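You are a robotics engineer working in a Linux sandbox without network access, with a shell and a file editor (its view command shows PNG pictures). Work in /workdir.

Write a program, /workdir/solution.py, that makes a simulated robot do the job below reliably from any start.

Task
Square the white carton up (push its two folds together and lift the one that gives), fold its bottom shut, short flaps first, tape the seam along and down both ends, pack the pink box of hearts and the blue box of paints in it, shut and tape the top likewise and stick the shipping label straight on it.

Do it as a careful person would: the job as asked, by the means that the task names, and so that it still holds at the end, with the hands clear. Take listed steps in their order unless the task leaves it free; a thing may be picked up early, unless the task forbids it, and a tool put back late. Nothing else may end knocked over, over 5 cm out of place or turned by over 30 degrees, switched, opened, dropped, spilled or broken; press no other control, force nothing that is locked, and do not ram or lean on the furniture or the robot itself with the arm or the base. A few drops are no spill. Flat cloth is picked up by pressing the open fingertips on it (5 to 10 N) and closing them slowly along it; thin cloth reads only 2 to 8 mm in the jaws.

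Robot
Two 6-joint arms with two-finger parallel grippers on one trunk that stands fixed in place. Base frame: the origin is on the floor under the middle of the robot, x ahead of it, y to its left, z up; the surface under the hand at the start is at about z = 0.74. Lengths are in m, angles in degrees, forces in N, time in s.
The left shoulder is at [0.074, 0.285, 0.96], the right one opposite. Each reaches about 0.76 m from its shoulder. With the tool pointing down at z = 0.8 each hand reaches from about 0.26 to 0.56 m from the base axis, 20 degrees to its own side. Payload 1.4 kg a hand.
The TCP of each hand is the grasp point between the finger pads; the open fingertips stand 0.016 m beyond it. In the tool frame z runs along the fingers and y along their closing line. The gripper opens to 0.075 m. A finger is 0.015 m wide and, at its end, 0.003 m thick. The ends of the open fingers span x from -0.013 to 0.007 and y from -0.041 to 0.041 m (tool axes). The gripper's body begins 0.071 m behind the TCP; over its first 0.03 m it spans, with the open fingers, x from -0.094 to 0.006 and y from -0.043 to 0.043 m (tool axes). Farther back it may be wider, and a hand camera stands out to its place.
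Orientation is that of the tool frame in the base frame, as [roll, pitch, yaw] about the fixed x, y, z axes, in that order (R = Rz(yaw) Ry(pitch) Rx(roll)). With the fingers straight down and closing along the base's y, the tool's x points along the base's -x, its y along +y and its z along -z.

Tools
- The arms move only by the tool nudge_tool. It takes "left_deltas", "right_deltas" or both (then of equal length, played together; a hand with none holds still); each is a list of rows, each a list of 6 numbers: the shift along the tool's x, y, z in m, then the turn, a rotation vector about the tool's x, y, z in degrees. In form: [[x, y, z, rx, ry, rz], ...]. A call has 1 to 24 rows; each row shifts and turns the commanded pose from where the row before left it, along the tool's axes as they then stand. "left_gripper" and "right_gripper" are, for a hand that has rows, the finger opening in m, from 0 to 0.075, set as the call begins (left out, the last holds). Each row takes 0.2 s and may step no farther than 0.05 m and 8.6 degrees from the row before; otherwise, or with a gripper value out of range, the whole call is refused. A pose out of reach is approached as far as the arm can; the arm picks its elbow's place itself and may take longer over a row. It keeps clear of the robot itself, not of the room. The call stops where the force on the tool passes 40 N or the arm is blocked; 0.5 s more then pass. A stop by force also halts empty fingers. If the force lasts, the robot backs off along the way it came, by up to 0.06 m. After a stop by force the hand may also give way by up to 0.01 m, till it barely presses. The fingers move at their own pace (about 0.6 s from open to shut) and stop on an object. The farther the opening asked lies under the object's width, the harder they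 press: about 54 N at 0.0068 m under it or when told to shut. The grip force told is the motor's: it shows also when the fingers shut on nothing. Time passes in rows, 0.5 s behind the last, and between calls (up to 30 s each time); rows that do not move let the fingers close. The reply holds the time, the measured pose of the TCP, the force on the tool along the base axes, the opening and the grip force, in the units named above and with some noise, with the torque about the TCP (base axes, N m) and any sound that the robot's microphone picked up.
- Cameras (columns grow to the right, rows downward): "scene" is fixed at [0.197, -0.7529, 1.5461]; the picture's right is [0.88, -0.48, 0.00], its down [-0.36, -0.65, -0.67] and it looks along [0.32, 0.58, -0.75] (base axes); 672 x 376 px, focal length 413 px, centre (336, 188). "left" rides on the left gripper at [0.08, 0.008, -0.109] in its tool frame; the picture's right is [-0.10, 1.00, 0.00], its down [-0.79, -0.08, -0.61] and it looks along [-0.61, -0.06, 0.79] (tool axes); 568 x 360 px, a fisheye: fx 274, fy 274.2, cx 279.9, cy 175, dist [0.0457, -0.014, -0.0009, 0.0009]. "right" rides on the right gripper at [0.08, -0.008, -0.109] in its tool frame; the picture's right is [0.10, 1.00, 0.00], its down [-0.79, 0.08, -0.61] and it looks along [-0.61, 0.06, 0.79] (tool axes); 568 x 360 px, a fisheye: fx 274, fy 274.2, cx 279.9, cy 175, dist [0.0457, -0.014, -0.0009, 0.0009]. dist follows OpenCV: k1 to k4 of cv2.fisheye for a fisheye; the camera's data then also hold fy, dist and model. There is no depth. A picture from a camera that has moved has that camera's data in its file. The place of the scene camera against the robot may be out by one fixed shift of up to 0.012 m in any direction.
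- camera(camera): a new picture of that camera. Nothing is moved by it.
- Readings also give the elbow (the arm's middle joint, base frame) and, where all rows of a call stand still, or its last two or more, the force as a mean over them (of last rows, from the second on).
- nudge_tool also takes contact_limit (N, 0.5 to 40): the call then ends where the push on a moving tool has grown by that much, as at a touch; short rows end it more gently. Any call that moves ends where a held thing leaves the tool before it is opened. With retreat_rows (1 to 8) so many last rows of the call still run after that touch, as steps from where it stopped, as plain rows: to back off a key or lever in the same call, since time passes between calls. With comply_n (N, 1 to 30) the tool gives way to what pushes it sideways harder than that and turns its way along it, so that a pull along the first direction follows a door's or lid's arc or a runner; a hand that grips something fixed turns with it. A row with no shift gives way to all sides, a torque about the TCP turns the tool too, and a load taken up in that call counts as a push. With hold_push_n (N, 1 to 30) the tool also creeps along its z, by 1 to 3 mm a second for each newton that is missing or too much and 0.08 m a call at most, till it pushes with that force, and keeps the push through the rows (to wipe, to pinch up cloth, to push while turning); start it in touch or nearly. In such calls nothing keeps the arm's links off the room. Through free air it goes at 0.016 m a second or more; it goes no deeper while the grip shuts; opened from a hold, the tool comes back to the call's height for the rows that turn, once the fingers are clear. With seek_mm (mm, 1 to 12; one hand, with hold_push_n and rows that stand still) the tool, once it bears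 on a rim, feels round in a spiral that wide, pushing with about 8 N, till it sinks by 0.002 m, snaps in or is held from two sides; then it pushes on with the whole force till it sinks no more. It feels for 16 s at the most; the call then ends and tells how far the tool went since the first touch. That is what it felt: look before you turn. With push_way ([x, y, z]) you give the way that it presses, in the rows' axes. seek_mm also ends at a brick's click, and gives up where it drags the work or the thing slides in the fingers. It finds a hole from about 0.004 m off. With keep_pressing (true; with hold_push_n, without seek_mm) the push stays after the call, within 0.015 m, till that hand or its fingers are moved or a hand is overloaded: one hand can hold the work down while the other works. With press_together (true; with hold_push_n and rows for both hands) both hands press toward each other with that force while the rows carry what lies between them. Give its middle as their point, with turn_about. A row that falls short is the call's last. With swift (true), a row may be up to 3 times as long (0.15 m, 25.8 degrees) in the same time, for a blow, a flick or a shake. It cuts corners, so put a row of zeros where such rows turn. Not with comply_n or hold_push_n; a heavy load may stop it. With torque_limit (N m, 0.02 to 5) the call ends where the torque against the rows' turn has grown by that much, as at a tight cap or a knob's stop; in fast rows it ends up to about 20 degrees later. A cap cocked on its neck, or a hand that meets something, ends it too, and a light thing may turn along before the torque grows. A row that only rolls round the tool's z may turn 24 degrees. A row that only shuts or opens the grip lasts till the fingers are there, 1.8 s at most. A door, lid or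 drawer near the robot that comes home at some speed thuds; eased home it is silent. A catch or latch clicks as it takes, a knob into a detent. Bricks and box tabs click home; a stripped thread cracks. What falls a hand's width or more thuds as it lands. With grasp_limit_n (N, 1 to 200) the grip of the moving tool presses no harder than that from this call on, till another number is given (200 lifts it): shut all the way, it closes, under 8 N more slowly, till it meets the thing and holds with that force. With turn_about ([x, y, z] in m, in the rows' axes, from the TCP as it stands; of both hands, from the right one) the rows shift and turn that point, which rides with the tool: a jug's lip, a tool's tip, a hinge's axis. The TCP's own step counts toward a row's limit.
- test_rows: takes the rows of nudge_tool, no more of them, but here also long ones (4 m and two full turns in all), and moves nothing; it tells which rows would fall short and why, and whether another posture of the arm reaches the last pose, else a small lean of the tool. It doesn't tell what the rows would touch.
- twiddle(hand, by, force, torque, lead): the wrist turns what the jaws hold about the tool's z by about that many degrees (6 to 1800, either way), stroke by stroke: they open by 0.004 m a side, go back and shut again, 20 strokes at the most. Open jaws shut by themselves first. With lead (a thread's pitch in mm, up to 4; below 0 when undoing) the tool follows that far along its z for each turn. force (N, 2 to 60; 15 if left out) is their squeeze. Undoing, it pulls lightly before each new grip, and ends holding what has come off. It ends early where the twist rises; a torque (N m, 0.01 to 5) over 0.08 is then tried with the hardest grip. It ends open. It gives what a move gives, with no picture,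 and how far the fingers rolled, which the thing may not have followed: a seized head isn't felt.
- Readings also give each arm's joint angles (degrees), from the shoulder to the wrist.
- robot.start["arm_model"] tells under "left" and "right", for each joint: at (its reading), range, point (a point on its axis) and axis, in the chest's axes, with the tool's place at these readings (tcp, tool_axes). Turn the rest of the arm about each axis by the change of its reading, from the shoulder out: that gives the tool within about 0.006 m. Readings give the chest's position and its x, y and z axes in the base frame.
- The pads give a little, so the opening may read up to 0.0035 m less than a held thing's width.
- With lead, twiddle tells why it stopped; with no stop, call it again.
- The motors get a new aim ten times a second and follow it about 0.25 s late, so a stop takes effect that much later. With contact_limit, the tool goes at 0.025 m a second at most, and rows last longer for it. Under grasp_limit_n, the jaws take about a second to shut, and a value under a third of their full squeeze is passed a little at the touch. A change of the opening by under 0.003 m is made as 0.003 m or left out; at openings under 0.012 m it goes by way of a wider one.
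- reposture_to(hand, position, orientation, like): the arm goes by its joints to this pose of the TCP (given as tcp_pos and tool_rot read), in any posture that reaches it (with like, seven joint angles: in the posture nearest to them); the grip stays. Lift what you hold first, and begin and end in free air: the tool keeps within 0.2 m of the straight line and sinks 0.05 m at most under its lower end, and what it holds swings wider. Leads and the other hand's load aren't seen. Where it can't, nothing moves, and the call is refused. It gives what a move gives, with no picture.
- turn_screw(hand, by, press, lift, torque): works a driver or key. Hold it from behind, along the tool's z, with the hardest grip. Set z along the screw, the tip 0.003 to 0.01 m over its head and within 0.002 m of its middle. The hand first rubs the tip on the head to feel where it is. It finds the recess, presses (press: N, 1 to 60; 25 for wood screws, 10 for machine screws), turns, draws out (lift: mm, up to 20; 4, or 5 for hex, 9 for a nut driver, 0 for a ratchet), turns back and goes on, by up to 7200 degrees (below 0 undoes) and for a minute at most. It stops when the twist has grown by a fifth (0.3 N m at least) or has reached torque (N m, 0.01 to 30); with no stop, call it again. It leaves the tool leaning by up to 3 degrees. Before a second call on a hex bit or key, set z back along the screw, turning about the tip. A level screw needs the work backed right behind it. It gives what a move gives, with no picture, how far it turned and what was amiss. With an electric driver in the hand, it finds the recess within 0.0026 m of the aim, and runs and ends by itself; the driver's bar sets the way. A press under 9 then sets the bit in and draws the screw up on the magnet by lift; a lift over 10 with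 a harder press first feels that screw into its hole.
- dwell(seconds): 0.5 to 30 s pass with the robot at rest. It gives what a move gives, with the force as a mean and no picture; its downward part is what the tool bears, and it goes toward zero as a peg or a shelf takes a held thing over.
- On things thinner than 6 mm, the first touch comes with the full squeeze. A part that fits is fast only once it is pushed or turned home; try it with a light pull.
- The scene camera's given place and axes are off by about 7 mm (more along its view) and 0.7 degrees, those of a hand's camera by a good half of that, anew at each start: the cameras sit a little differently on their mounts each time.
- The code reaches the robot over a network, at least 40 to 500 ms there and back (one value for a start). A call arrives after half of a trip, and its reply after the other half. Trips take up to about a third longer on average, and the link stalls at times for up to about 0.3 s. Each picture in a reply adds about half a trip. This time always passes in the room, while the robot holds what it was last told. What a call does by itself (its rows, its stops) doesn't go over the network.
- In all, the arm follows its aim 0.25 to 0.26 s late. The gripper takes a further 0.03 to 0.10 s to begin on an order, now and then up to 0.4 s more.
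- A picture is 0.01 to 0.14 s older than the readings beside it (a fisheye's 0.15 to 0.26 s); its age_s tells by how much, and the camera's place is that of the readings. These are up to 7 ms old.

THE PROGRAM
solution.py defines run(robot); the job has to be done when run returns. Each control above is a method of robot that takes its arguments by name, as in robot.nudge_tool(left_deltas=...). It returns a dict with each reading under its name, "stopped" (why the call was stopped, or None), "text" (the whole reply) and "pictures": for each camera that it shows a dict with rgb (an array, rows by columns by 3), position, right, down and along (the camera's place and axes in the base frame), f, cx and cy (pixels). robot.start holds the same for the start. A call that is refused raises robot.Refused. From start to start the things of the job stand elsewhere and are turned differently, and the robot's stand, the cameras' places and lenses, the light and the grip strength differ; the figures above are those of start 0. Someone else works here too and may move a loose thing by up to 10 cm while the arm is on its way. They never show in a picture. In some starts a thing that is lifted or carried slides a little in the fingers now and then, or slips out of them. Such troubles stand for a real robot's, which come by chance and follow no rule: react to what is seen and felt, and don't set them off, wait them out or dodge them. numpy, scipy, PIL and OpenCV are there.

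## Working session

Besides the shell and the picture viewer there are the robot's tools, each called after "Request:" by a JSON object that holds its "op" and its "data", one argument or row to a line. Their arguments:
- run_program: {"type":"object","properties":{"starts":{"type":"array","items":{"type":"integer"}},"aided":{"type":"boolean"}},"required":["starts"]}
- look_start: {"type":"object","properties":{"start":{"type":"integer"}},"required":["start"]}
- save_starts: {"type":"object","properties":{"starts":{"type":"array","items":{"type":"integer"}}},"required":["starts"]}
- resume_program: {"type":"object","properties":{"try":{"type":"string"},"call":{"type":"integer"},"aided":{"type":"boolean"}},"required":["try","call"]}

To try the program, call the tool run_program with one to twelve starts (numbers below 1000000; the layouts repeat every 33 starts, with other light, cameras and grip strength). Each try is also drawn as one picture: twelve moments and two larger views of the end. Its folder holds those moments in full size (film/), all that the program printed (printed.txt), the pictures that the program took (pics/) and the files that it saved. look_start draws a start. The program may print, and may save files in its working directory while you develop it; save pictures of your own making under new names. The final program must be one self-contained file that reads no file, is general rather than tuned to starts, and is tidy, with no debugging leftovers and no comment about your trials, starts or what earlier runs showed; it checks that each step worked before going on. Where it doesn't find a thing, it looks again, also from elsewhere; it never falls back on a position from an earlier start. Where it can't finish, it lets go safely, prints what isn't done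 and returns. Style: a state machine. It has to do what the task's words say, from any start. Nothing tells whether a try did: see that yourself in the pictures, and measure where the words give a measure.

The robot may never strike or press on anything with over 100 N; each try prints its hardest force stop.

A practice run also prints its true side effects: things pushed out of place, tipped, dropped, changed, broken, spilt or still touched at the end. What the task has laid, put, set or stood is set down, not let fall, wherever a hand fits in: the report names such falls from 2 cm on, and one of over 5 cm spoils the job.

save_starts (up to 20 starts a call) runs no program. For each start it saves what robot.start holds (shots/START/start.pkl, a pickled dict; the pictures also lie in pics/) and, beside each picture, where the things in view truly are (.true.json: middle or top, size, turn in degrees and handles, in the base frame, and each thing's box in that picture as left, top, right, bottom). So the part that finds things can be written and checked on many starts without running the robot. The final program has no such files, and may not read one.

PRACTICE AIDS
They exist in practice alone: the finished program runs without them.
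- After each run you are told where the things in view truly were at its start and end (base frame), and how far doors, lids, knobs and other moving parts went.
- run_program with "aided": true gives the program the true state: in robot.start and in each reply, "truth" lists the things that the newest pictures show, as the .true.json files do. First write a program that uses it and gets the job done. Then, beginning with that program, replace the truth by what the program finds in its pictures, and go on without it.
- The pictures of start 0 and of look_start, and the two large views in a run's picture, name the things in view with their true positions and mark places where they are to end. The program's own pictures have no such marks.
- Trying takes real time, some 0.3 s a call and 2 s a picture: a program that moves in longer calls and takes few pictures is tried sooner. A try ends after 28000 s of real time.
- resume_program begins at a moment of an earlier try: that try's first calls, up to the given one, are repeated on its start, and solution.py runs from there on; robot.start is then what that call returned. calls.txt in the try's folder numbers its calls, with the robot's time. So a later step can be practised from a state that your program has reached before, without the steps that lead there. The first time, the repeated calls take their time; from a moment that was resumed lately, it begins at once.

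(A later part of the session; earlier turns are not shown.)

```bash
cd /workdir && ls && wc -l src/* && cat build.sh && cat rs && cat sm && cat lg
```

```text
__pycache__
a1.txt
a2.txt
body.py
build.sh
cam.py
ctl.py
dev.py
dry.py
dryrun.py
e1.py
e2.py
e3.py
ed.py
exp.py
fitbox.py
found.pkl
fr.pkl
freeba.py
geo.py
kin.py
lay.py
lg
lib.py
lp
lt
mem.txt
mkposes.py
mkposes2.py
mont.py
offl.py
ov.py
pics
plan.py
poses.pkl
pr
prog.py
reach.py
rs
runs
shots
show.py
sm
solution.py
src
start0
steps.py
t1.py
t10.py
t11.py
t12.py
t13.py
t14.py
t15.py
t16.py
t17.py
t18.py
t19.py
t2.py
t20.py
t21.py
t22.py
t23.py
t24.py
t25.py
t26.py
t27.py
t28.py
t29.py
t3.py
t30.py
t31.py
t32.py
t33.py
t34.py
t35.py
t36.py
t37.py
t38.py
t39.py
t4.py
t40.py
t41.py
t42.py
t43.py
t44.py
t45.py
t46.py
t47.py
t5.py
t6.py
t7.py
t8.py
t9.py
v
x1.py
x2.py
   250 src/a_geometry.py
   475 src/b_arms.py
   216 src/c_vision.py
   180 src/d_fitting.py
   197 src/e_things.py
    92 src/f_carton.py
   257 src/g_scene.py
   361 src/h_carrying.py
   244 src/i_opening.py
   257 src/j_closing.py
   140 src/k_label.py
   292 src/z_job.py
  2961 total
#!/bin/bash
cd /workdir && cat src/[a-z]_*.py > prog.py && python3 -c "import prog"
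#!/bin/bash
# ./rs run call [extra go() arguments]
cat > solution.py <<F
import sys; sys.path.insert(0,'/workdir')
from ${M:-dev} import *
def run(robot): go(robot,${1:+resume=('$1',$2),}$3)
F
#!/bin/bash
# summary of runs with this number
for d in runs/$1_*; do echo "## $d"; grep -E "^==|SETBACK|Traceback|Error" $d/log.txt | sed 's/^== #\([0-9]*\) [0-9]*s /\1:/' | awk '/SETBACK|Error/{printf "\n%s\n", substr($0,1,260); next} !/close_carton|clear_work/{printf "%s ", $0} END{print ""}'; done
#!/bin/bash
# log of the last run (or run $3), from call $1 to call $2
d=${3:-$(ls runs | tail -1)}; awk -v a=${1:-0} -v b=${2:-99999} '/^Traceback/{exit} {if($1 ~ /^#/) n=substr($1,2)+0; if($1=="==") n=substr($2,2)+0; if(n>=a && n<=b && $2!="pic") print}' runs/$d/log.txt | sed 's/^\(#[0-9]*\) [0-9]*s [a-z_<>]*\//\1 /; s/, /,/g' | cut -c1-${W:-175}
```

```bash
cd /workdir && cat src/z_job.py
```

```text
# ---------------------------------------------------------------- the job

STEPS = ['carton squared up', 'bottom taped', 'boxes packed', 'top taped', 'label stuck on', 'gun put back']
MOST_TRIES, MOST_VISITS = 5, 24
CLASPABLE = 0.068  # the widest slot between the long flaps that the open jaws can straddle


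class Job:
    """The state machine. Each state is a method that does a step, checks it and names the next state."""

    def __init__(self, robot):
        self.rig = Rig(robot)
        self.left, self.right = self.rig.left, self.rig.right
        self.scene = Scene(self.rig)
        self.boxes, self.gun = Boxes(self.scene, 'left'), Gun(self.scene, 'right')
        self.handling, self.folding = Handling(self.scene), Folding(self.scene)
        self.labelling, self.taping = Labelling(self.scene), None
        self.done, self.abandoned = set(), False
        self.strips, self.visits, self.failures = Counter(), Counter(), Counter()

    def survey(self):
        self.scene.survey()
        return 'clear_work_place'

    def clear_work_place(self):
        awkward = [name for name in BOXES if self.boxes.is_in_the_way(name) or not self.boxes.lies_handy(name)]
        if not awkward:
            return 'place_sheet'
        self.boxes.shift(max(awkward, key=lambda name: self.scene.places[name][1]))
        return 'clear_work_place'

    def place_sheet(self):
        if self.handling.sheet_lies_well():
            return 'open_sheet'
        self.handling.slide_sheet(self.scene.sheet_goal())
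        return 'place_sheet'

    def open_sheet(self):
        self.look_at_tube(self.handling.lift_fold())
        return 'square_up'

    def look_at_tube(self, expected):
        return self.scene.measure([expected], (0.008, 0.012, 3, 10, 0.1, 0.1, 0.1, 0.1), [self.right])

    def square_up(self):
        corner = self.scene.carton.state[3]
        if corner < 10:
            self.scene.flatten()
            return 'place_sheet'
        if 76 < corner < 104:
            self.done.add('carton squared up')
            return 'stand_up'
        self.look_at_tube(self.handling.over_bend(self.scene.carton))
        return 'square_up'

    def look_at_carton(self, expected, flap_doubt=4, views=None):
        return self.scene.measure([expected], (0.012, 0.012, 5, 8, *[flap_doubt] * 4), [self.left, self.right], views)

    def look_from_above(self, expected):
        self.folding.hover(expected)
        return self.look_at_carton(expected)

    def stand_up(self):
        goal = self.handling.turning_place()
        if not self.lies_within(goal, 0.045, 12):
            self.look_at_tube(self.handling.shift(self.scene.carton, goal))
            return 'square_up'
        self.look_from_above(self.handling.stand_up(self.scene.carton))
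        return 'close_carton'

    def lies_within(self, goal, distance, angle):
        off = self.scene.carton.state[:3] - goal
        return np.abs(off[:2]).max() < distance and abs(off[2]) < angle

    def close_carton(self):
        """Picks the next step at the upper end, by how its flaps stand."""
        carton = self.scene.carton
        goal = self.handling.closing_place(carton.stance)
        if carton.flaps[2:].min() >= 36:
            self.taping = Taping.planned(self.scene)
            ready = self.lies_within(goal, 0.008, 2.5) or self.taping.leeway() > 1.4 and self.lies_within(goal, 0.03, 8)
            return 'take_gun' if ready else 'place_carton'
        if not self.lies_within(goal, 0.018, 6):
            return 'place_carton'
        if carton.flaps[2:].min() >= 14:
            one_down = carton.flaps[2:].max() > 42 and np.ptp(carton.slot) < CLASPABLE
            return 'clasp_long_flaps' if one_down else 'press_long_flaps'
        return 'fold_long_flaps' if carton.flaps[:2].min() > 40 else 'fold_short_flaps'

    def place_carton(self):
        carton = self.scene.carton
        self.look_from_above(self.handling.shift(carton, self.handling.closing_place(carton.stance)))
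        return 'close_carton'

    def fold_short_flaps(self):
        self.folding.short_flaps(self.scene.carton)
        if self.look_at_carton(self.scene.carton.folded(SHORT_IN), 10).flaps[:2].min() < 40:
            raise Setback('a short flap has not stayed folded')
        return 'close_carton'

    def fold_long_flaps(self):
        expected = self.folding.long_flaps(self.scene.carton)
        if self.look_at_carton(expected, 8).flaps[2:].min() < 14:
            raise Setback('a long flap has not stayed folded')
        return 'close_carton'

    def press_long_flaps(self):
        self.folding.press_long_flaps(self.scene.carton)
        if self.look_at_carton(self.scene.carton.folded(ALL_IN), 10).flaps[2:].max() < 36:
            raise Setback('the long flaps have not stayed down')
        return 'close_carton'

    def clasp_long_flaps(self):
        self.folding.clasp(self.scene.carton)
        self.folding.unclasp()
        if self.look_at_carton(self.scene.carton.folded(ALL_IN), 6).flaps[2:].min() < 36:
            raise Setback('a long flap has not stayed down')
        return 'close_carton'

    def take_gun(self):
        if not self.gun.lies_handy():
            self.gun.turn_round()
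            return 'take_gun'
        self.folding.clasp(self.scene.carton)
        self.gun.take(self.taping.slant)
        return 'tape'

    def fetch_gun(self):
        """Lays the gun flat and handy again after a fall."""
        if self.gun.lies_flat():
            with suppress(OutOfReach):
                self.gun.turn_round()
                return 'recover'
        Retrieval(self.scene).carry_out()
        return 'recover'

    def tape(self):
        self.taping.lay()
        self.gun.put_down()
        return 'check_tape'

    def check_tape(self):
        views = self.scene.views_of_ends([])
        carton = self.look_at_carton(self.scene.carton.folded(SHUT), 2, views)
        end = 'bottom' if carton.stance == 'bottom up' else 'top'
        lengths = tape_lengths(carton, views)
        if (lengths < LEAST_TAPE).any():
            lengths = tape_lengths(carton, self.scene.views_of_ends(views))
        print(f'Tape at the {end}, on the right wall, the seam and the left wall:', lengths.round(3), 'm')
        self.strips[end] += 1
        if (lengths < LEAST_TAPE).any():
            return 'give_up' if self.strips[end] == MOST_TRIES else 'close_carton'
        self.done.add(f'{end} taped')
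        return 'turn_over' if end == 'bottom' else 'peel_label'

    def turn_over(self):
        goal = self.handling.turning_place()
        if not self.lies_within(goal, 0.022, 6):
            self.look_at_carton(self.handling.shift(self.scene.carton, goal))
            return 'turn_over'
        self.look_from_above(self.handling.turn_over(self.scene.carton))
        return 'pack'

    def pack(self):
        if len(self.scene.packed) == len(PACKING_ORDER):
            self.done.add('boxes packed')
            self.look_from_above(self.scene.carton)
            return 'close_carton'
        name = PACKING_ORDER[len(self.scene.packed)]
        if not self.boxes.lies_handy(name):
            self.boxes.shift(name)
            return 'pack'
        self.boxes.pack(name)
        if not self.scene.in_carton(name, self.left):
            raise Setback(f'the {name} is not in the carton')
        return 'pack'

    def peel_label(self):
        place = self.labelling.better_place()
        if place:
            self.look_at_carton(self.handling.shift(self.scene.carton, vec(*place)), 2)
            return 'peel_label'
        self.labelling.peel()
        if self.labelling.on_feeder():
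            self.left.load = None
            raise Setback('the label has stayed on its feeder')
        return 'lay_label'

    def lay_label(self):
        self.labelling.lay()
        return 'smooth_label'

    def smooth_label(self):
        self.labelling.smooth()
        return 'check_label'

    def check_label(self):
        found = self.labelling.on_carton()
        if found is None:
            self.labelling.laid = False
            return 'peel_label' if self.labelling.on_feeder() else 'give_up'
        print('The label is turned by {} degrees and lies {:.3f} m from its goal.'.format(*found))
        if abs(found[0]) > STRAIGHT:
            return 'give_up'
        self.done.add('label stuck on')
        return 'put_gun_back'

    def put_gun_back(self):
        if not self.gun.lies_flat():
            return 'fetch_gun'
        if not self.gun.is_home():
            self.gun.put_back()
            return 'put_gun_back'
        self.done.add('gun put back')
        return 'finish'

    def finish(self):
        self.rig.draw_back()
        self.rig.travel(rest('left'), rest('right'), jaws=dict.fromkeys(SIDES, OPEN))
        return None

    def give_up(self):
        """Leaves the carton as it is and tidies up; if that is what fails, only lets go."""
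        tidying, self.abandoned = self.abandoned or 'label stuck on' in self.done, True
        return 'let_go' if tidying or not self.scene.surveyed else 'recover'

    def let_go(self):
        for action in (self.rig.draw_back, self.boxes.put_down, self.gun.put_down, self.finish):
            with suppress(*TROUBLES):
                action()

    def recover(self):
        """Takes the hands clear, sets down what they hold, and looks how things stand now."""
        self.rig.draw_back()
        if self.right.load:
            self.rig.travel(left=aside('left'))
        for carrier in (self.boxes, self.gun):
            carrier.put_down()
        if not self.scene.surveyed:
            return 'survey'
        self.rig.travel(rest('left'), rest('right'))
        self.scene.take_stock()
        return self.next_step()

    def next_step(self):
        carton, done = self.scene.carton, self.done
        gun_can_wait = 'top taped' in done and 'label stuck on' not in done and self.failures['fetch_gun'] > 1
        if not (gun_can_wait or self.gun.lies_flat() and (self.gun.is_home() or self.gun.lies_handy())):
            return 'fetch_gun'
        if self.abandoned or 'label stuck on' in done:
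            return 'put_gun_back'
        if carton is None:
            return 'clear_work_place'
        if carton.stance == 'lying':
            return 'square_up'
        if carton.stance == 'bottom up' and 'bottom taped' in done:
            return 'turn_over'
        if carton.stance == 'upright' and 'boxes packed' not in done:
            return 'pack'
        if 'top taped' in done:
            return 'lay_label' if self.left.load else 'smooth_label' if self.labelling.laid else 'peel_label'
        return 'check_tape' if carton.flaps[2:].min() > 75 else 'close_carton'

    def enter(self, state):
        return getattr(self, state)()

    def work(self, state='survey'):
        visits, failures = self.visits, self.failures
        while state:
            visits[state] += 1
            if visits[state] > MOST_VISITS or failures[state] >= MOST_TRIES:
                visits.clear()
                failures.clear()
                state = 'give_up'
            try:
                following = self.enter(state)
                failures[state] = 0
            except TROUBLES as trouble:
                print(f'{state}: {trouble}')
                if isinstance(trouble, Slipped) and trouble.name in GRIPS:
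                    self.scene.places[trouble.name] = trouble.point * LEVEL
                failures[state] += 1
                following = 'recover'
            state = following
        missing = [step for step in STEPS if step not in self.done]
        print('Not done: ' + ', '.join(missing) if missing else 'The job is done.')


def run(robot):
    Job(robot).work()
```

```bash
cd /workdir && cat src/h_carrying.py
```

```text
# ---------------------------------------------------------------- carrying the boxes and the gun

HOVER, CARRY, RAKED = 0.04, 0.045, 0.08
BOX_HOLDS = [*product(range(-20, 51, 10), [0]), *product((42, 48, 54), [0.045])]  # tilts and offsets
GUN_GRASPS = [(tilt, backward) for backward in (False, True) for tilt in range(0, 33 if backward else 49, 8)]
PARKING = vec(0.36, -0.54, 65)  # about where the gun lies handy for taping
# By the side from which a fallen gun's handle is taken: the pitch and roll at which a hand can set it down.
RIGHTING = {0: [(0, 0)], 90: [(0, -25)], 270: [(0, 25)], 180: [(-21, -100), (-6, 100)]}


@dataclass
class Grip:
    """How a thing is taken, and the load that it is in its own frame, whose origin lies at a height."""
    opening: float
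    widths: np.ndarray
    squeeze: float
    height: float
    load: Load


def box_grip(name, size):
    middle = size[2] / 2 * Z
    return Grip(OPEN, size[1:], 15, TABLE, Load(name, 0.7, middle, beads(middle - 0.042 * X, middle + 0.042 * X, 0.024, 5)))


GRIPS = {name: box_grip(name, size) for name, (size, _) in BOXES.items()}
GRIPS['gun'] = Grip(0.06, vec(0.021, 0.03), 200, GUN_HEIGHT, Load('gun', 4.5, vec(0.075, 0.02, 0), np.vstack([
    beads((-0.09, 0, 0), (0.03, 0, 0), 0.017, 5), beads((0.15, -0.015, 0), GUN_ROLLER, 0.028, 2),
    [(*GUN_ROLL + 0.03 * heading(angle), 0.03) for angle in range(0, 360, 45)]])))


def raised(aim, distance):
    """The aim moved as nearly upward as it can be without the jaws brushing what lies between them."""
    return aim.by(distance * unit(Z - aim.R[2, 1] * aim.R[:, 1]))


class Carrier:
    """Picks things up and sets them down with one hand."""

    def __init__(self, scene, hand):
        self.scene, self.rig, self.arm = scene, scene.rig, scene.rig.arms[hand]
        self.homes = {}

    def go(self, way, **options):
        self.rig.move(**{self.arm.name: way}, **options)

    def grasp_cost(self, name, grasp):
        return self.scene.aim_cost(self.arm, [grasp], GRIPS[name].opening, (name, 'sheet', 'table'))

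    def pick(self, name, planner):
        """Takes a thing by the grasp that a planner gives first, once it is seen to lie under the hand."""
        def hover():
            plan = planner()
            self.hover(name, plan[0])
            return plan

        plan, place = self.scene.approach(name, hover, 0.008, [self.arm])
        found = self.scene.places[name]
        grasp = plan[0].by((found - place) * LEVEL)
        self.homes.setdefault(name, found)
        self.arm.way_back = name, grasp, found
        self.seize(name, grasp, at_height(found, GRIPS[name].height), turn(Z, place[2]))
        return plan

    def hover(self, name, grasp):
        self.rig.travel(**{self.arm.name: raised(grasp, HOVER)}, jaws={self.arm.name: GRIPS[name].opening})

    def seize(self, name, grasp, origin, axes):
        """Lifts a thing whose own frame lies at an origin, with these axes."""
        arm, grip = self.arm, GRIPS[name]
        self.go(raised(grasp, 0.025))
        self.go(grasp, times=2)
        self.rig.grip(grip.squeeze, **{arm.name: 0})
        self.scene.forget(name)
        if np.abs(arm.gap - grip.widths).min() > 0.007:
            raise Setback(f'the {name} is not in the jaws')
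        origin, axes = (origin - arm.p) @ arm.R, grasp.R.T @ axes
        arm.load = replace(grip.load, centre=origin + axes @ grip.load.centre, spheres=placed(grip.load.spheres, origin, axes))
        self.go(grasp.by(CARRY * Z), free=True)

    def let_go(self, release, opening):
        self.go(release.by(0.012 * Z), times=2)
        self.go(release.by(-0.002 * Z), gain=0)
        self.arm.load = None
        self.go(release, gain=0)
        self.rig.grip(**{self.arm.name: opening})

    def put(self, name, release, spot):
        self.rig.travel(**{self.arm.name: release.by(CARRY * Z)})
        self.let_go(release, GRIPS[name].opening)
        self.go(raised(release, 0.06), free=True)
        self.scene.note(name, spot)
        if name == 'gun' and self.scene.fallen_gun is not None:
            self.scene.forget(name)
        else:
            self.scene.find(name, [self.arm])

    def rake(self, name, hull, middles):
        """Lays the shut fingers over the far upper edge of a thing that cannot be taken, and draws it nearer.

        The thing is given by points on its hull; the fingers pass over one of the middles.
        """
        arm, plans = self.arm, []
        for middle, swing, tilt, roll in product(middles, (-12, 0, 12), (42, 50, 58, 66), (90, -90)):
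            bearing = azimuth(middle - shoulder(arm.side)) + swing
            way, crossed = heading(bearing), hull[np.abs((hull - middle) @ heading(bearing + 90)) < 0.012]
            aim = Aim(crossed[np.argmax(crossed @ (cos(tilt) * way + sin(tilt) * Z))], tool(bearing, tilt, roll), TIP - 0.02 * Z)
            cost = self.scene.aim_cost(arm, [aim, aim.by(-RAKED * way)], 0, (name, 'sheet'))
            plans.append((cost + (tilt + abs(swing)) / 20, aim, way))
        aim, way = cheapest(plans, f'the {name} is out of reach')
        self.rig.travel(**{arm.name: aim.by(0.04 * Z)}, jaws={arm.name: 0})
        self.go(aim.by(0.016 * Z), times=2)
        self.go(aim.pushing(-2.5 * Z), gain=0)
        self.go(aim.by(-RAKED * way).pushing(-(2.5 + GRIPS[name].load.weight / 2) * (Z + way)), gain=0, step=0.01)
        self.go(arm.here().by(0.06 * Z), free=True)
        self.scene.places[name] = self.scene.places[name] - RAKED / 2 * way

    def put_down(self):
        """Sets what the hand holds down where it was taken, or where it can lie better."""
        if self.arm.load and self.arm.load.name in GRIPS:
            self.put(*self.arm.way_back)


def box_grasp(name, place, flip, tilt, offset, lean=0, skew=0, base=TABLE):
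    """The jaws across a box, tilted along it and leant across it, off its middle toward the hand's camera.

    Jaws that come askew turn the box as they shut.
    """
    top = at_height(place, base + BOXES[name][0][2] - 0.004) - offset * heading(place[2] + flip)
    return Aim(top, turn(Z, place[2] + flip + skew) @ turn(X, lean) @ tool(0, tilt), ZERO)


class Boxes(Carrier):
    """Takes the boxes out of the way, and later into the carton."""
    lower_height = BOXES[PACKING_ORDER[0]][0][2]

    def best_grasp(self, name, place, flip, tilt, offset, skews=(0,)):
        grasps = [(abs(lean) / 10 + abs(skew) / 8, box_grasp(name, place, flip, tilt, offset, lean, skew))
                  for lean, skew in product((0, -8, 8, -18, 18), skews)]
        return min(((cost + self.grasp_cost(name, grasp), grasp) for cost, grasp in grasps), key=lambda pair: pair[0])

    def keep_out(self):
        return Block(vec(self.scene.sheet_goal()[0], -0.05, TABLE), vec(0.3, 0.63, 1))

    def is_in_the_way(self, name):
        return self.keep_out().distance(posed(outline(BOXES[name][0]), self.scene.places[name])).min() < -0.012

    def lies_handy(self, name):
        return min(cost for cost, _, _ in self.upright_grasps(name)) < 4

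    def intrusion(self, name, place, keep_out):
        """How far a box at this place reaches into a block, beyond the table, or too near other things."""
        points = posed(outline(BOXES[name][0]), place)
        return max(-keep_out.distance(points).min(), self.scene.front + 0.015 - points[:, 0].min(),
                   points[:, 1].max() - self.scene.left_end + 0.005, 0.025 - self.scene.room(points, [name]).min())

    def tilted_grasps(self, name):
        """Costs and grasps, each with its tilt and offset. A far box is taken by its end."""
        return [(*self.best_grasp(name, self.scene.places[name], flip, tilt, offset, (0, -14, 14) if offset else (0,)),
                 tilt, offset) for flip, (tilt, offset) in product((0, 180), BOX_HOLDS)]

    def plan_shift(self, name):
        """Grasps that take a box from its place to a handy one out of the way."""
        keep_out = self.keep_out()

        def spot_cost(spot):
            reach = norm((spot - shoulder(1))[:2])
            return (60 * max(self.intrusion(name, spot, keep_out), 0) + 12 * max(reach - 0.42, 0.2 - reach, 0)
                    + spot[0] + spot[1] + abs(spot[2] + 60) / 300)

        spots = [vec(*spot) for spot in product(np.arange(self.scene.front + 0.04, 0.6, 0.02),
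                                                np.arange(0.18, 0.44, 0.016), range(-90, 1, 18))]
        plans, spots = [], sorted(spots, key=spot_cost)[:30:3]
        for cost, grasp, tilt, offset in self.tilted_grasps(name):
            for spot, spot_flip in product(spots, (0, 180)) if np.isfinite(cost) else ():
                release_cost, release = self.best_grasp(name, spot, spot_flip, tilt, offset)
                plans.append((cost + release_cost + abs(tilt) / 40 + 30 * offset + 2 * spot_cost(spot), grasp, release, spot))
        return cheapest(plans, f'the {name} is out of reach')

    def shift(self, name):
        place, size = self.scene.places[name], BOXES[name][0]
        self.rig.travel(right=rest('right'))
        if norm((place - shoulder(1))[:2]) < 0.55 or min(each[0] for each in self.tilted_grasps(name)) < 4.5:
            return self.put(name, *self.pick(name, partial(self.plan_shift, name))[1:])
        self.rake(name, posed(outline(size), place) * LEVEL + (TABLE + size[2]) * Z, posed(np.outer((-0.035, 0, 0.035), X), place))
        self.scene.find(name, [self.arm])

    def upright_grasps(self, name):
        """Costs and grasps, each with its tilt and offset. The lower box's lets the camera pass outside the flap."""
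        tilts, offset = ((-7, -2, 4), 0.022) if name == PACKING_ORDER[0] else ((0, 6, -7), 0.01)
        for flip, tilt in product((0, 180), tilts):
            cost, grasp = self.best_grasp(name, self.scene.places[name], flip, tilt, offset)
            yield cost + abs(tilt - tilts[0]) / 10, grasp, (tilt, offset)

    def plan_packing(self, name):
        """A grasp, and a release in the carton."""
        grasp, (tilt, offset) = cheapest(self.upright_grasps(name), f'the {name} cannot be taken upright')
        tilt, under = (min(tilt, -5), 0) if name == PACKING_ORDER[0] else (tilt, self.lower_height)
        return grasp, box_grasp(name, self.scene.carton.state[:3], 0, tilt, offset, base=TABLE + 2 * CARD + under)

    def pack(self, name):
        self.rig.travel(right=rest('right'))
        release = self.pick(name, partial(self.plan_packing, name))[1]
        width = self.arm.gap
        if name == PACKING_ORDER[0]:
            self.lower_height = max(BOXES[name][0][1:], key=lambda side: abs(side - width))
        heights = np.linspace(self.scene.carton.rim[2] + LONG_FLAP + 0.055, release.p[2] + 0.025, 5)
        way = [self.arm.eased(replace(release, p=at_height(release.p, z))) for z in heights]
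        self.rig.travel(left=way[0])
        self.go(way[0])
        self.go(way[1:], step=0.015)
        self.let_go(self.arm.eased(release), width + 0.016)
        self.go(way[::-1], step=0.02, free=True)


def gun_grasp(place, tilt, backward=False):
    return Aim(at_height(place, GUN_HEIGHT), tool(place[2] + 180 * backward, tilt), ZERO)


def carried(aim, p, R):
    """An aim in a thing's own frame, when the thing has this pose."""
    return replace(aim, p=p + R @ aim.p, R=R @ aim.R)


def clash_with_gun(held):
    """The cost of a hand's nearness to the roll, the nose and the side plate, for a grasp in the gun's frame."""
    parts = np.vstack([GRIPS['gun'].load.spheres[5:], beads((0.026, -0.03, -0.024), (0.026, 0.03, -0.024), 0.016, 5)])
    return 200 * max(0.006 - sphere_gap(placed(hand_spheres(0.05), held.p, held.R), parts), 0)


class Gun(Carrier):
    """Turns the gun so that it can be taken for taping, which is with the hand's camera over the roll."""

    def plan_move(self, spots, spot_cost):
        place, plans = self.scene.places['gun'], []
        for tilt, backward in GUN_GRASPS:
            grasp = gun_grasp(place, tilt, backward)
            cost = self.grasp_cost('gun', grasp) + abs(tilt - 8) / 40
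            for spot in spots if np.isfinite(cost) else ():
                release = gun_grasp(spot, tilt, backward)
                plans.append((cost + self.grasp_cost('gun', release) + spot_cost(spot), grasp, release, spot))
        return cheapest(plans, 'the gun is out of reach')

    def parking_cost(self, spot):
        roll, nose = posed(np.array([GUN_ROLL, GUN_ROLLER]), spot)
        astray = max(self.scene.front + 0.07 - roll[0], -0.52 - roll[1], roll[1] + 0.43, nose[1] + 0.35,
                     0.05 - self.scene.room(at_height(nose, TABLE), ['gun']), 0)
        margin = self.arm.margin(*(gun_grasp(spot, slant, True).by(up * Z) for slant in (-10, 14) for up in (0, 0.06)))
        return 100 * astray + max(16 - margin, 0) / 4 + abs(spot[2] - PARKING[2]) / 100

    def turn_round(self):
        spots = sorted((vec(*spot) for spot in product(np.arange(0.28, 0.46, 0.02), np.arange(-0.6, -0.47, 0.02),
                                                       range(40, 90, 6))), key=self.parking_cost)[:24]
        self.rig.travel(left=aside('left'))
        self.put('gun', *self.pick('gun', partial(self.plan_move, spots, self.parking_cost))[1:])

    def lies_flat(self):
        return self.scene.fallen_gun is None

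    def lies_handy(self):
        return self.parking_cost(self.scene.places['gun']) < 3

    def plan_taking(self, slant):
        grasp = gun_grasp(self.scene.places['gun'], slant, True)
        return cheapest([(self.grasp_cost('gun', grasp), grasp)], 'the gun does not lie handy')

    def take(self, slant):
        self.pick('gun', partial(self.plan_taking, slant))
        if abs(self.arm.gap - GRIPS['gun'].widths[0]) > 0.005:
            raise Setback('the gun sits askew in the jaws')

    def is_home(self):
        off = self.scene.places['gun'] - self.homes.get('gun', self.scene.places['gun'])
        return norm(off[:2]) < 0.02 and abs(wrap(off[2])) < 10

    def put_back(self):
        self.put('gun', *self.pick('gun', partial(self.plan_move, [self.homes['gun']], lambda spot: 0))[1:])


class Retrieval:
    """Brings a gun that has fallen a step nearer to lying flat at its parking place, with the hand that can."""

    def __init__(self, scene):
        self.scene, self.rig = scene, scene.rig
        self.guns = {name: Gun(scene, name) for name in SIDES}
        self.state = np.insert(scene.places['gun'], [2, 3, 3], 0) if scene.fallen_gun is None else scene.fallen_gun
        self.p, self.R = gun_pose(self.state)

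    def grasps(self, gun, side):
        """Grasps on the handle from one of its sides, each with how it lies in the gun's frame once the jaws have shut."""
        for along, flip, tilt in product((-0.012, -0.032, -0.052), (0, 180), range(-60, 61, 12)):
            held = Aim(along * X, turn(X, side) @ tool(flip, tilt), ZERO)
            leant = [(abs(lean) / 10, carried(held, self.p, self.R @ turn(X, lean))) for lean in (0, -10, 10, -20, 20)]
            leant = [(cost + abs(grasp.R[2, 1]) + gun.grasp_cost('gun', grasp), grasp) for cost, grasp in leant
                     if abs(grasp.R[2, 1]) < 0.75 and grasp.R[2, 2] < -0.4 and clash_with_gun(held) < 1]
            cost, grasp = min(leant, key=lambda pair: pair[0], default=(np.inf, None))
            if np.isfinite(cost):
                yield cost + abs(tilt) / 40 + clash_with_gun(held) - 15 * along, held, grasp

    def landings(self, arm, pitch, roll):
        """Poses on the free part of the table in which the gun just touches it, so tilted."""
        states = vec(*product(np.arange(0.24, 0.6, 0.04), np.arange(-0.6, 0.3, 0.04), [0], range(5, 360, 20), [pitch], [roll]))
        p, R = gun_pose(states)
        hull, reach = p[:, None] + GUN_HULL @ np.swapaxes(R, 1, 2), norm((p - shoulder(arm.side))[:, :2])
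        middle = p + R @ GRIPS['gun'].load.centre
        free = (hull[..., 0].min(1) > self.scene.front - 0.05) & (middle[:, 0] > self.scene.front + 0.07) & \
               (hull[..., 1].min(1) > -0.72) & (self.scene.room(hull, ['gun']).min(1) > 0.03) & (reach < 0.62)
        costs = (20 * np.maximum(0.26 - reach, 0) + 6 * norm(p[:, :2] - PARKING[:2]) + 2 * (abs(roll) > 45)
                 + np.abs(wrap(states[:, 3] - PARKING[2])) / 120 + 8 * np.maximum(self.scene.front + 0.02 - hull[..., 0].min(1), 0))
        return zip(costs[free], states[free][:, [0, 1, 3]], p[free], R[free])

    def handing_cost(self, spot):
        """How badly the right hand can take the gun from a spot where it lies flat."""
        return min(self.guns['right'].grasp_cost('gun', gun_grasp(spot, tilt, backward))
                   for tilt, backward in GUN_GRASPS[::2])

    def plan(self):
        options, plans = [], [(np.inf,)]
        for gun, (side, tilts) in product(self.guns.values(), RIGHTING.items()):
            grasps = list(self.grasps(gun, side))
            for spot_cost, *landing in (each for tilt in tilts if grasps for each in self.landings(gun.arm, *tilt)):
                options += [(spot_cost + cost, gun, held, grasp, *landing) for cost, held, grasp in grasps]
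        for least, gun, held, grasp, spot, p, R in sorted(options, key=lambda option: option[0]):
            if least > plans[-1][0]:
                break
            release = carried(held, p, R)
            cost = least + self.scene.aim_cost(gun.arm, [release], 0.04, ['gun'])
            if cost < plans[-1][0] and gun.arm is self.rig.left and R[2, 2] > 0.5:
                cost += self.handing_cost(spot)
            if cost < plans[-1][0]:
                plans.append((cost, gun, held, grasp, release, spot))
        return cheapest(plans, 'the fallen gun is out of reach')

    def rake(self):
        roll = self.p + self.R @ GUN_ROLL
        gun, other = sorted(self.guns.values(), key=lambda each: norm(roll - shoulder(each.arm.side)))
        self.rig.travel(**{other.arm.name: aside(other.arm.name)})
        gun.rake('gun', self.p + GUN_HULL @ self.R.T, [roll])
        self.scene.forget('gun')

    def carry_out(self):
        """Plans anew from what the hand sees above the gun, if it lies otherwise than thought."""
        scene = self.scene
        try:
            gun, held, grasp, *landing = self.plan()
        except OutOfReach:
            return self.rake()
        other = self.rig.other(gun.arm)
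        self.rig.travel(**{other.name: aside(other.name)})
        gun.hover('gun', grasp)
        if not scene.note_fallen_gun(scene.pictures(self.p), self.state):
            self.scene.forget('gun')
            raise Setback('the gun is not seen under the hand')
        seen = Retrieval(scene)
        if norm(seen.p - self.p) < 0.012 and norm(turn_between(seen.R, self.R)) < 12:
            grasp = grasp.by(carried(held, seen.p, seen.R).p - grasp.p)
            scene.fallen_gun, gun.arm.way_back = seen.state, ('gun', *landing)
            gun.seize('gun', grasp, seen.p, grasp.R @ held.R.T)
            gun.put_down()
```

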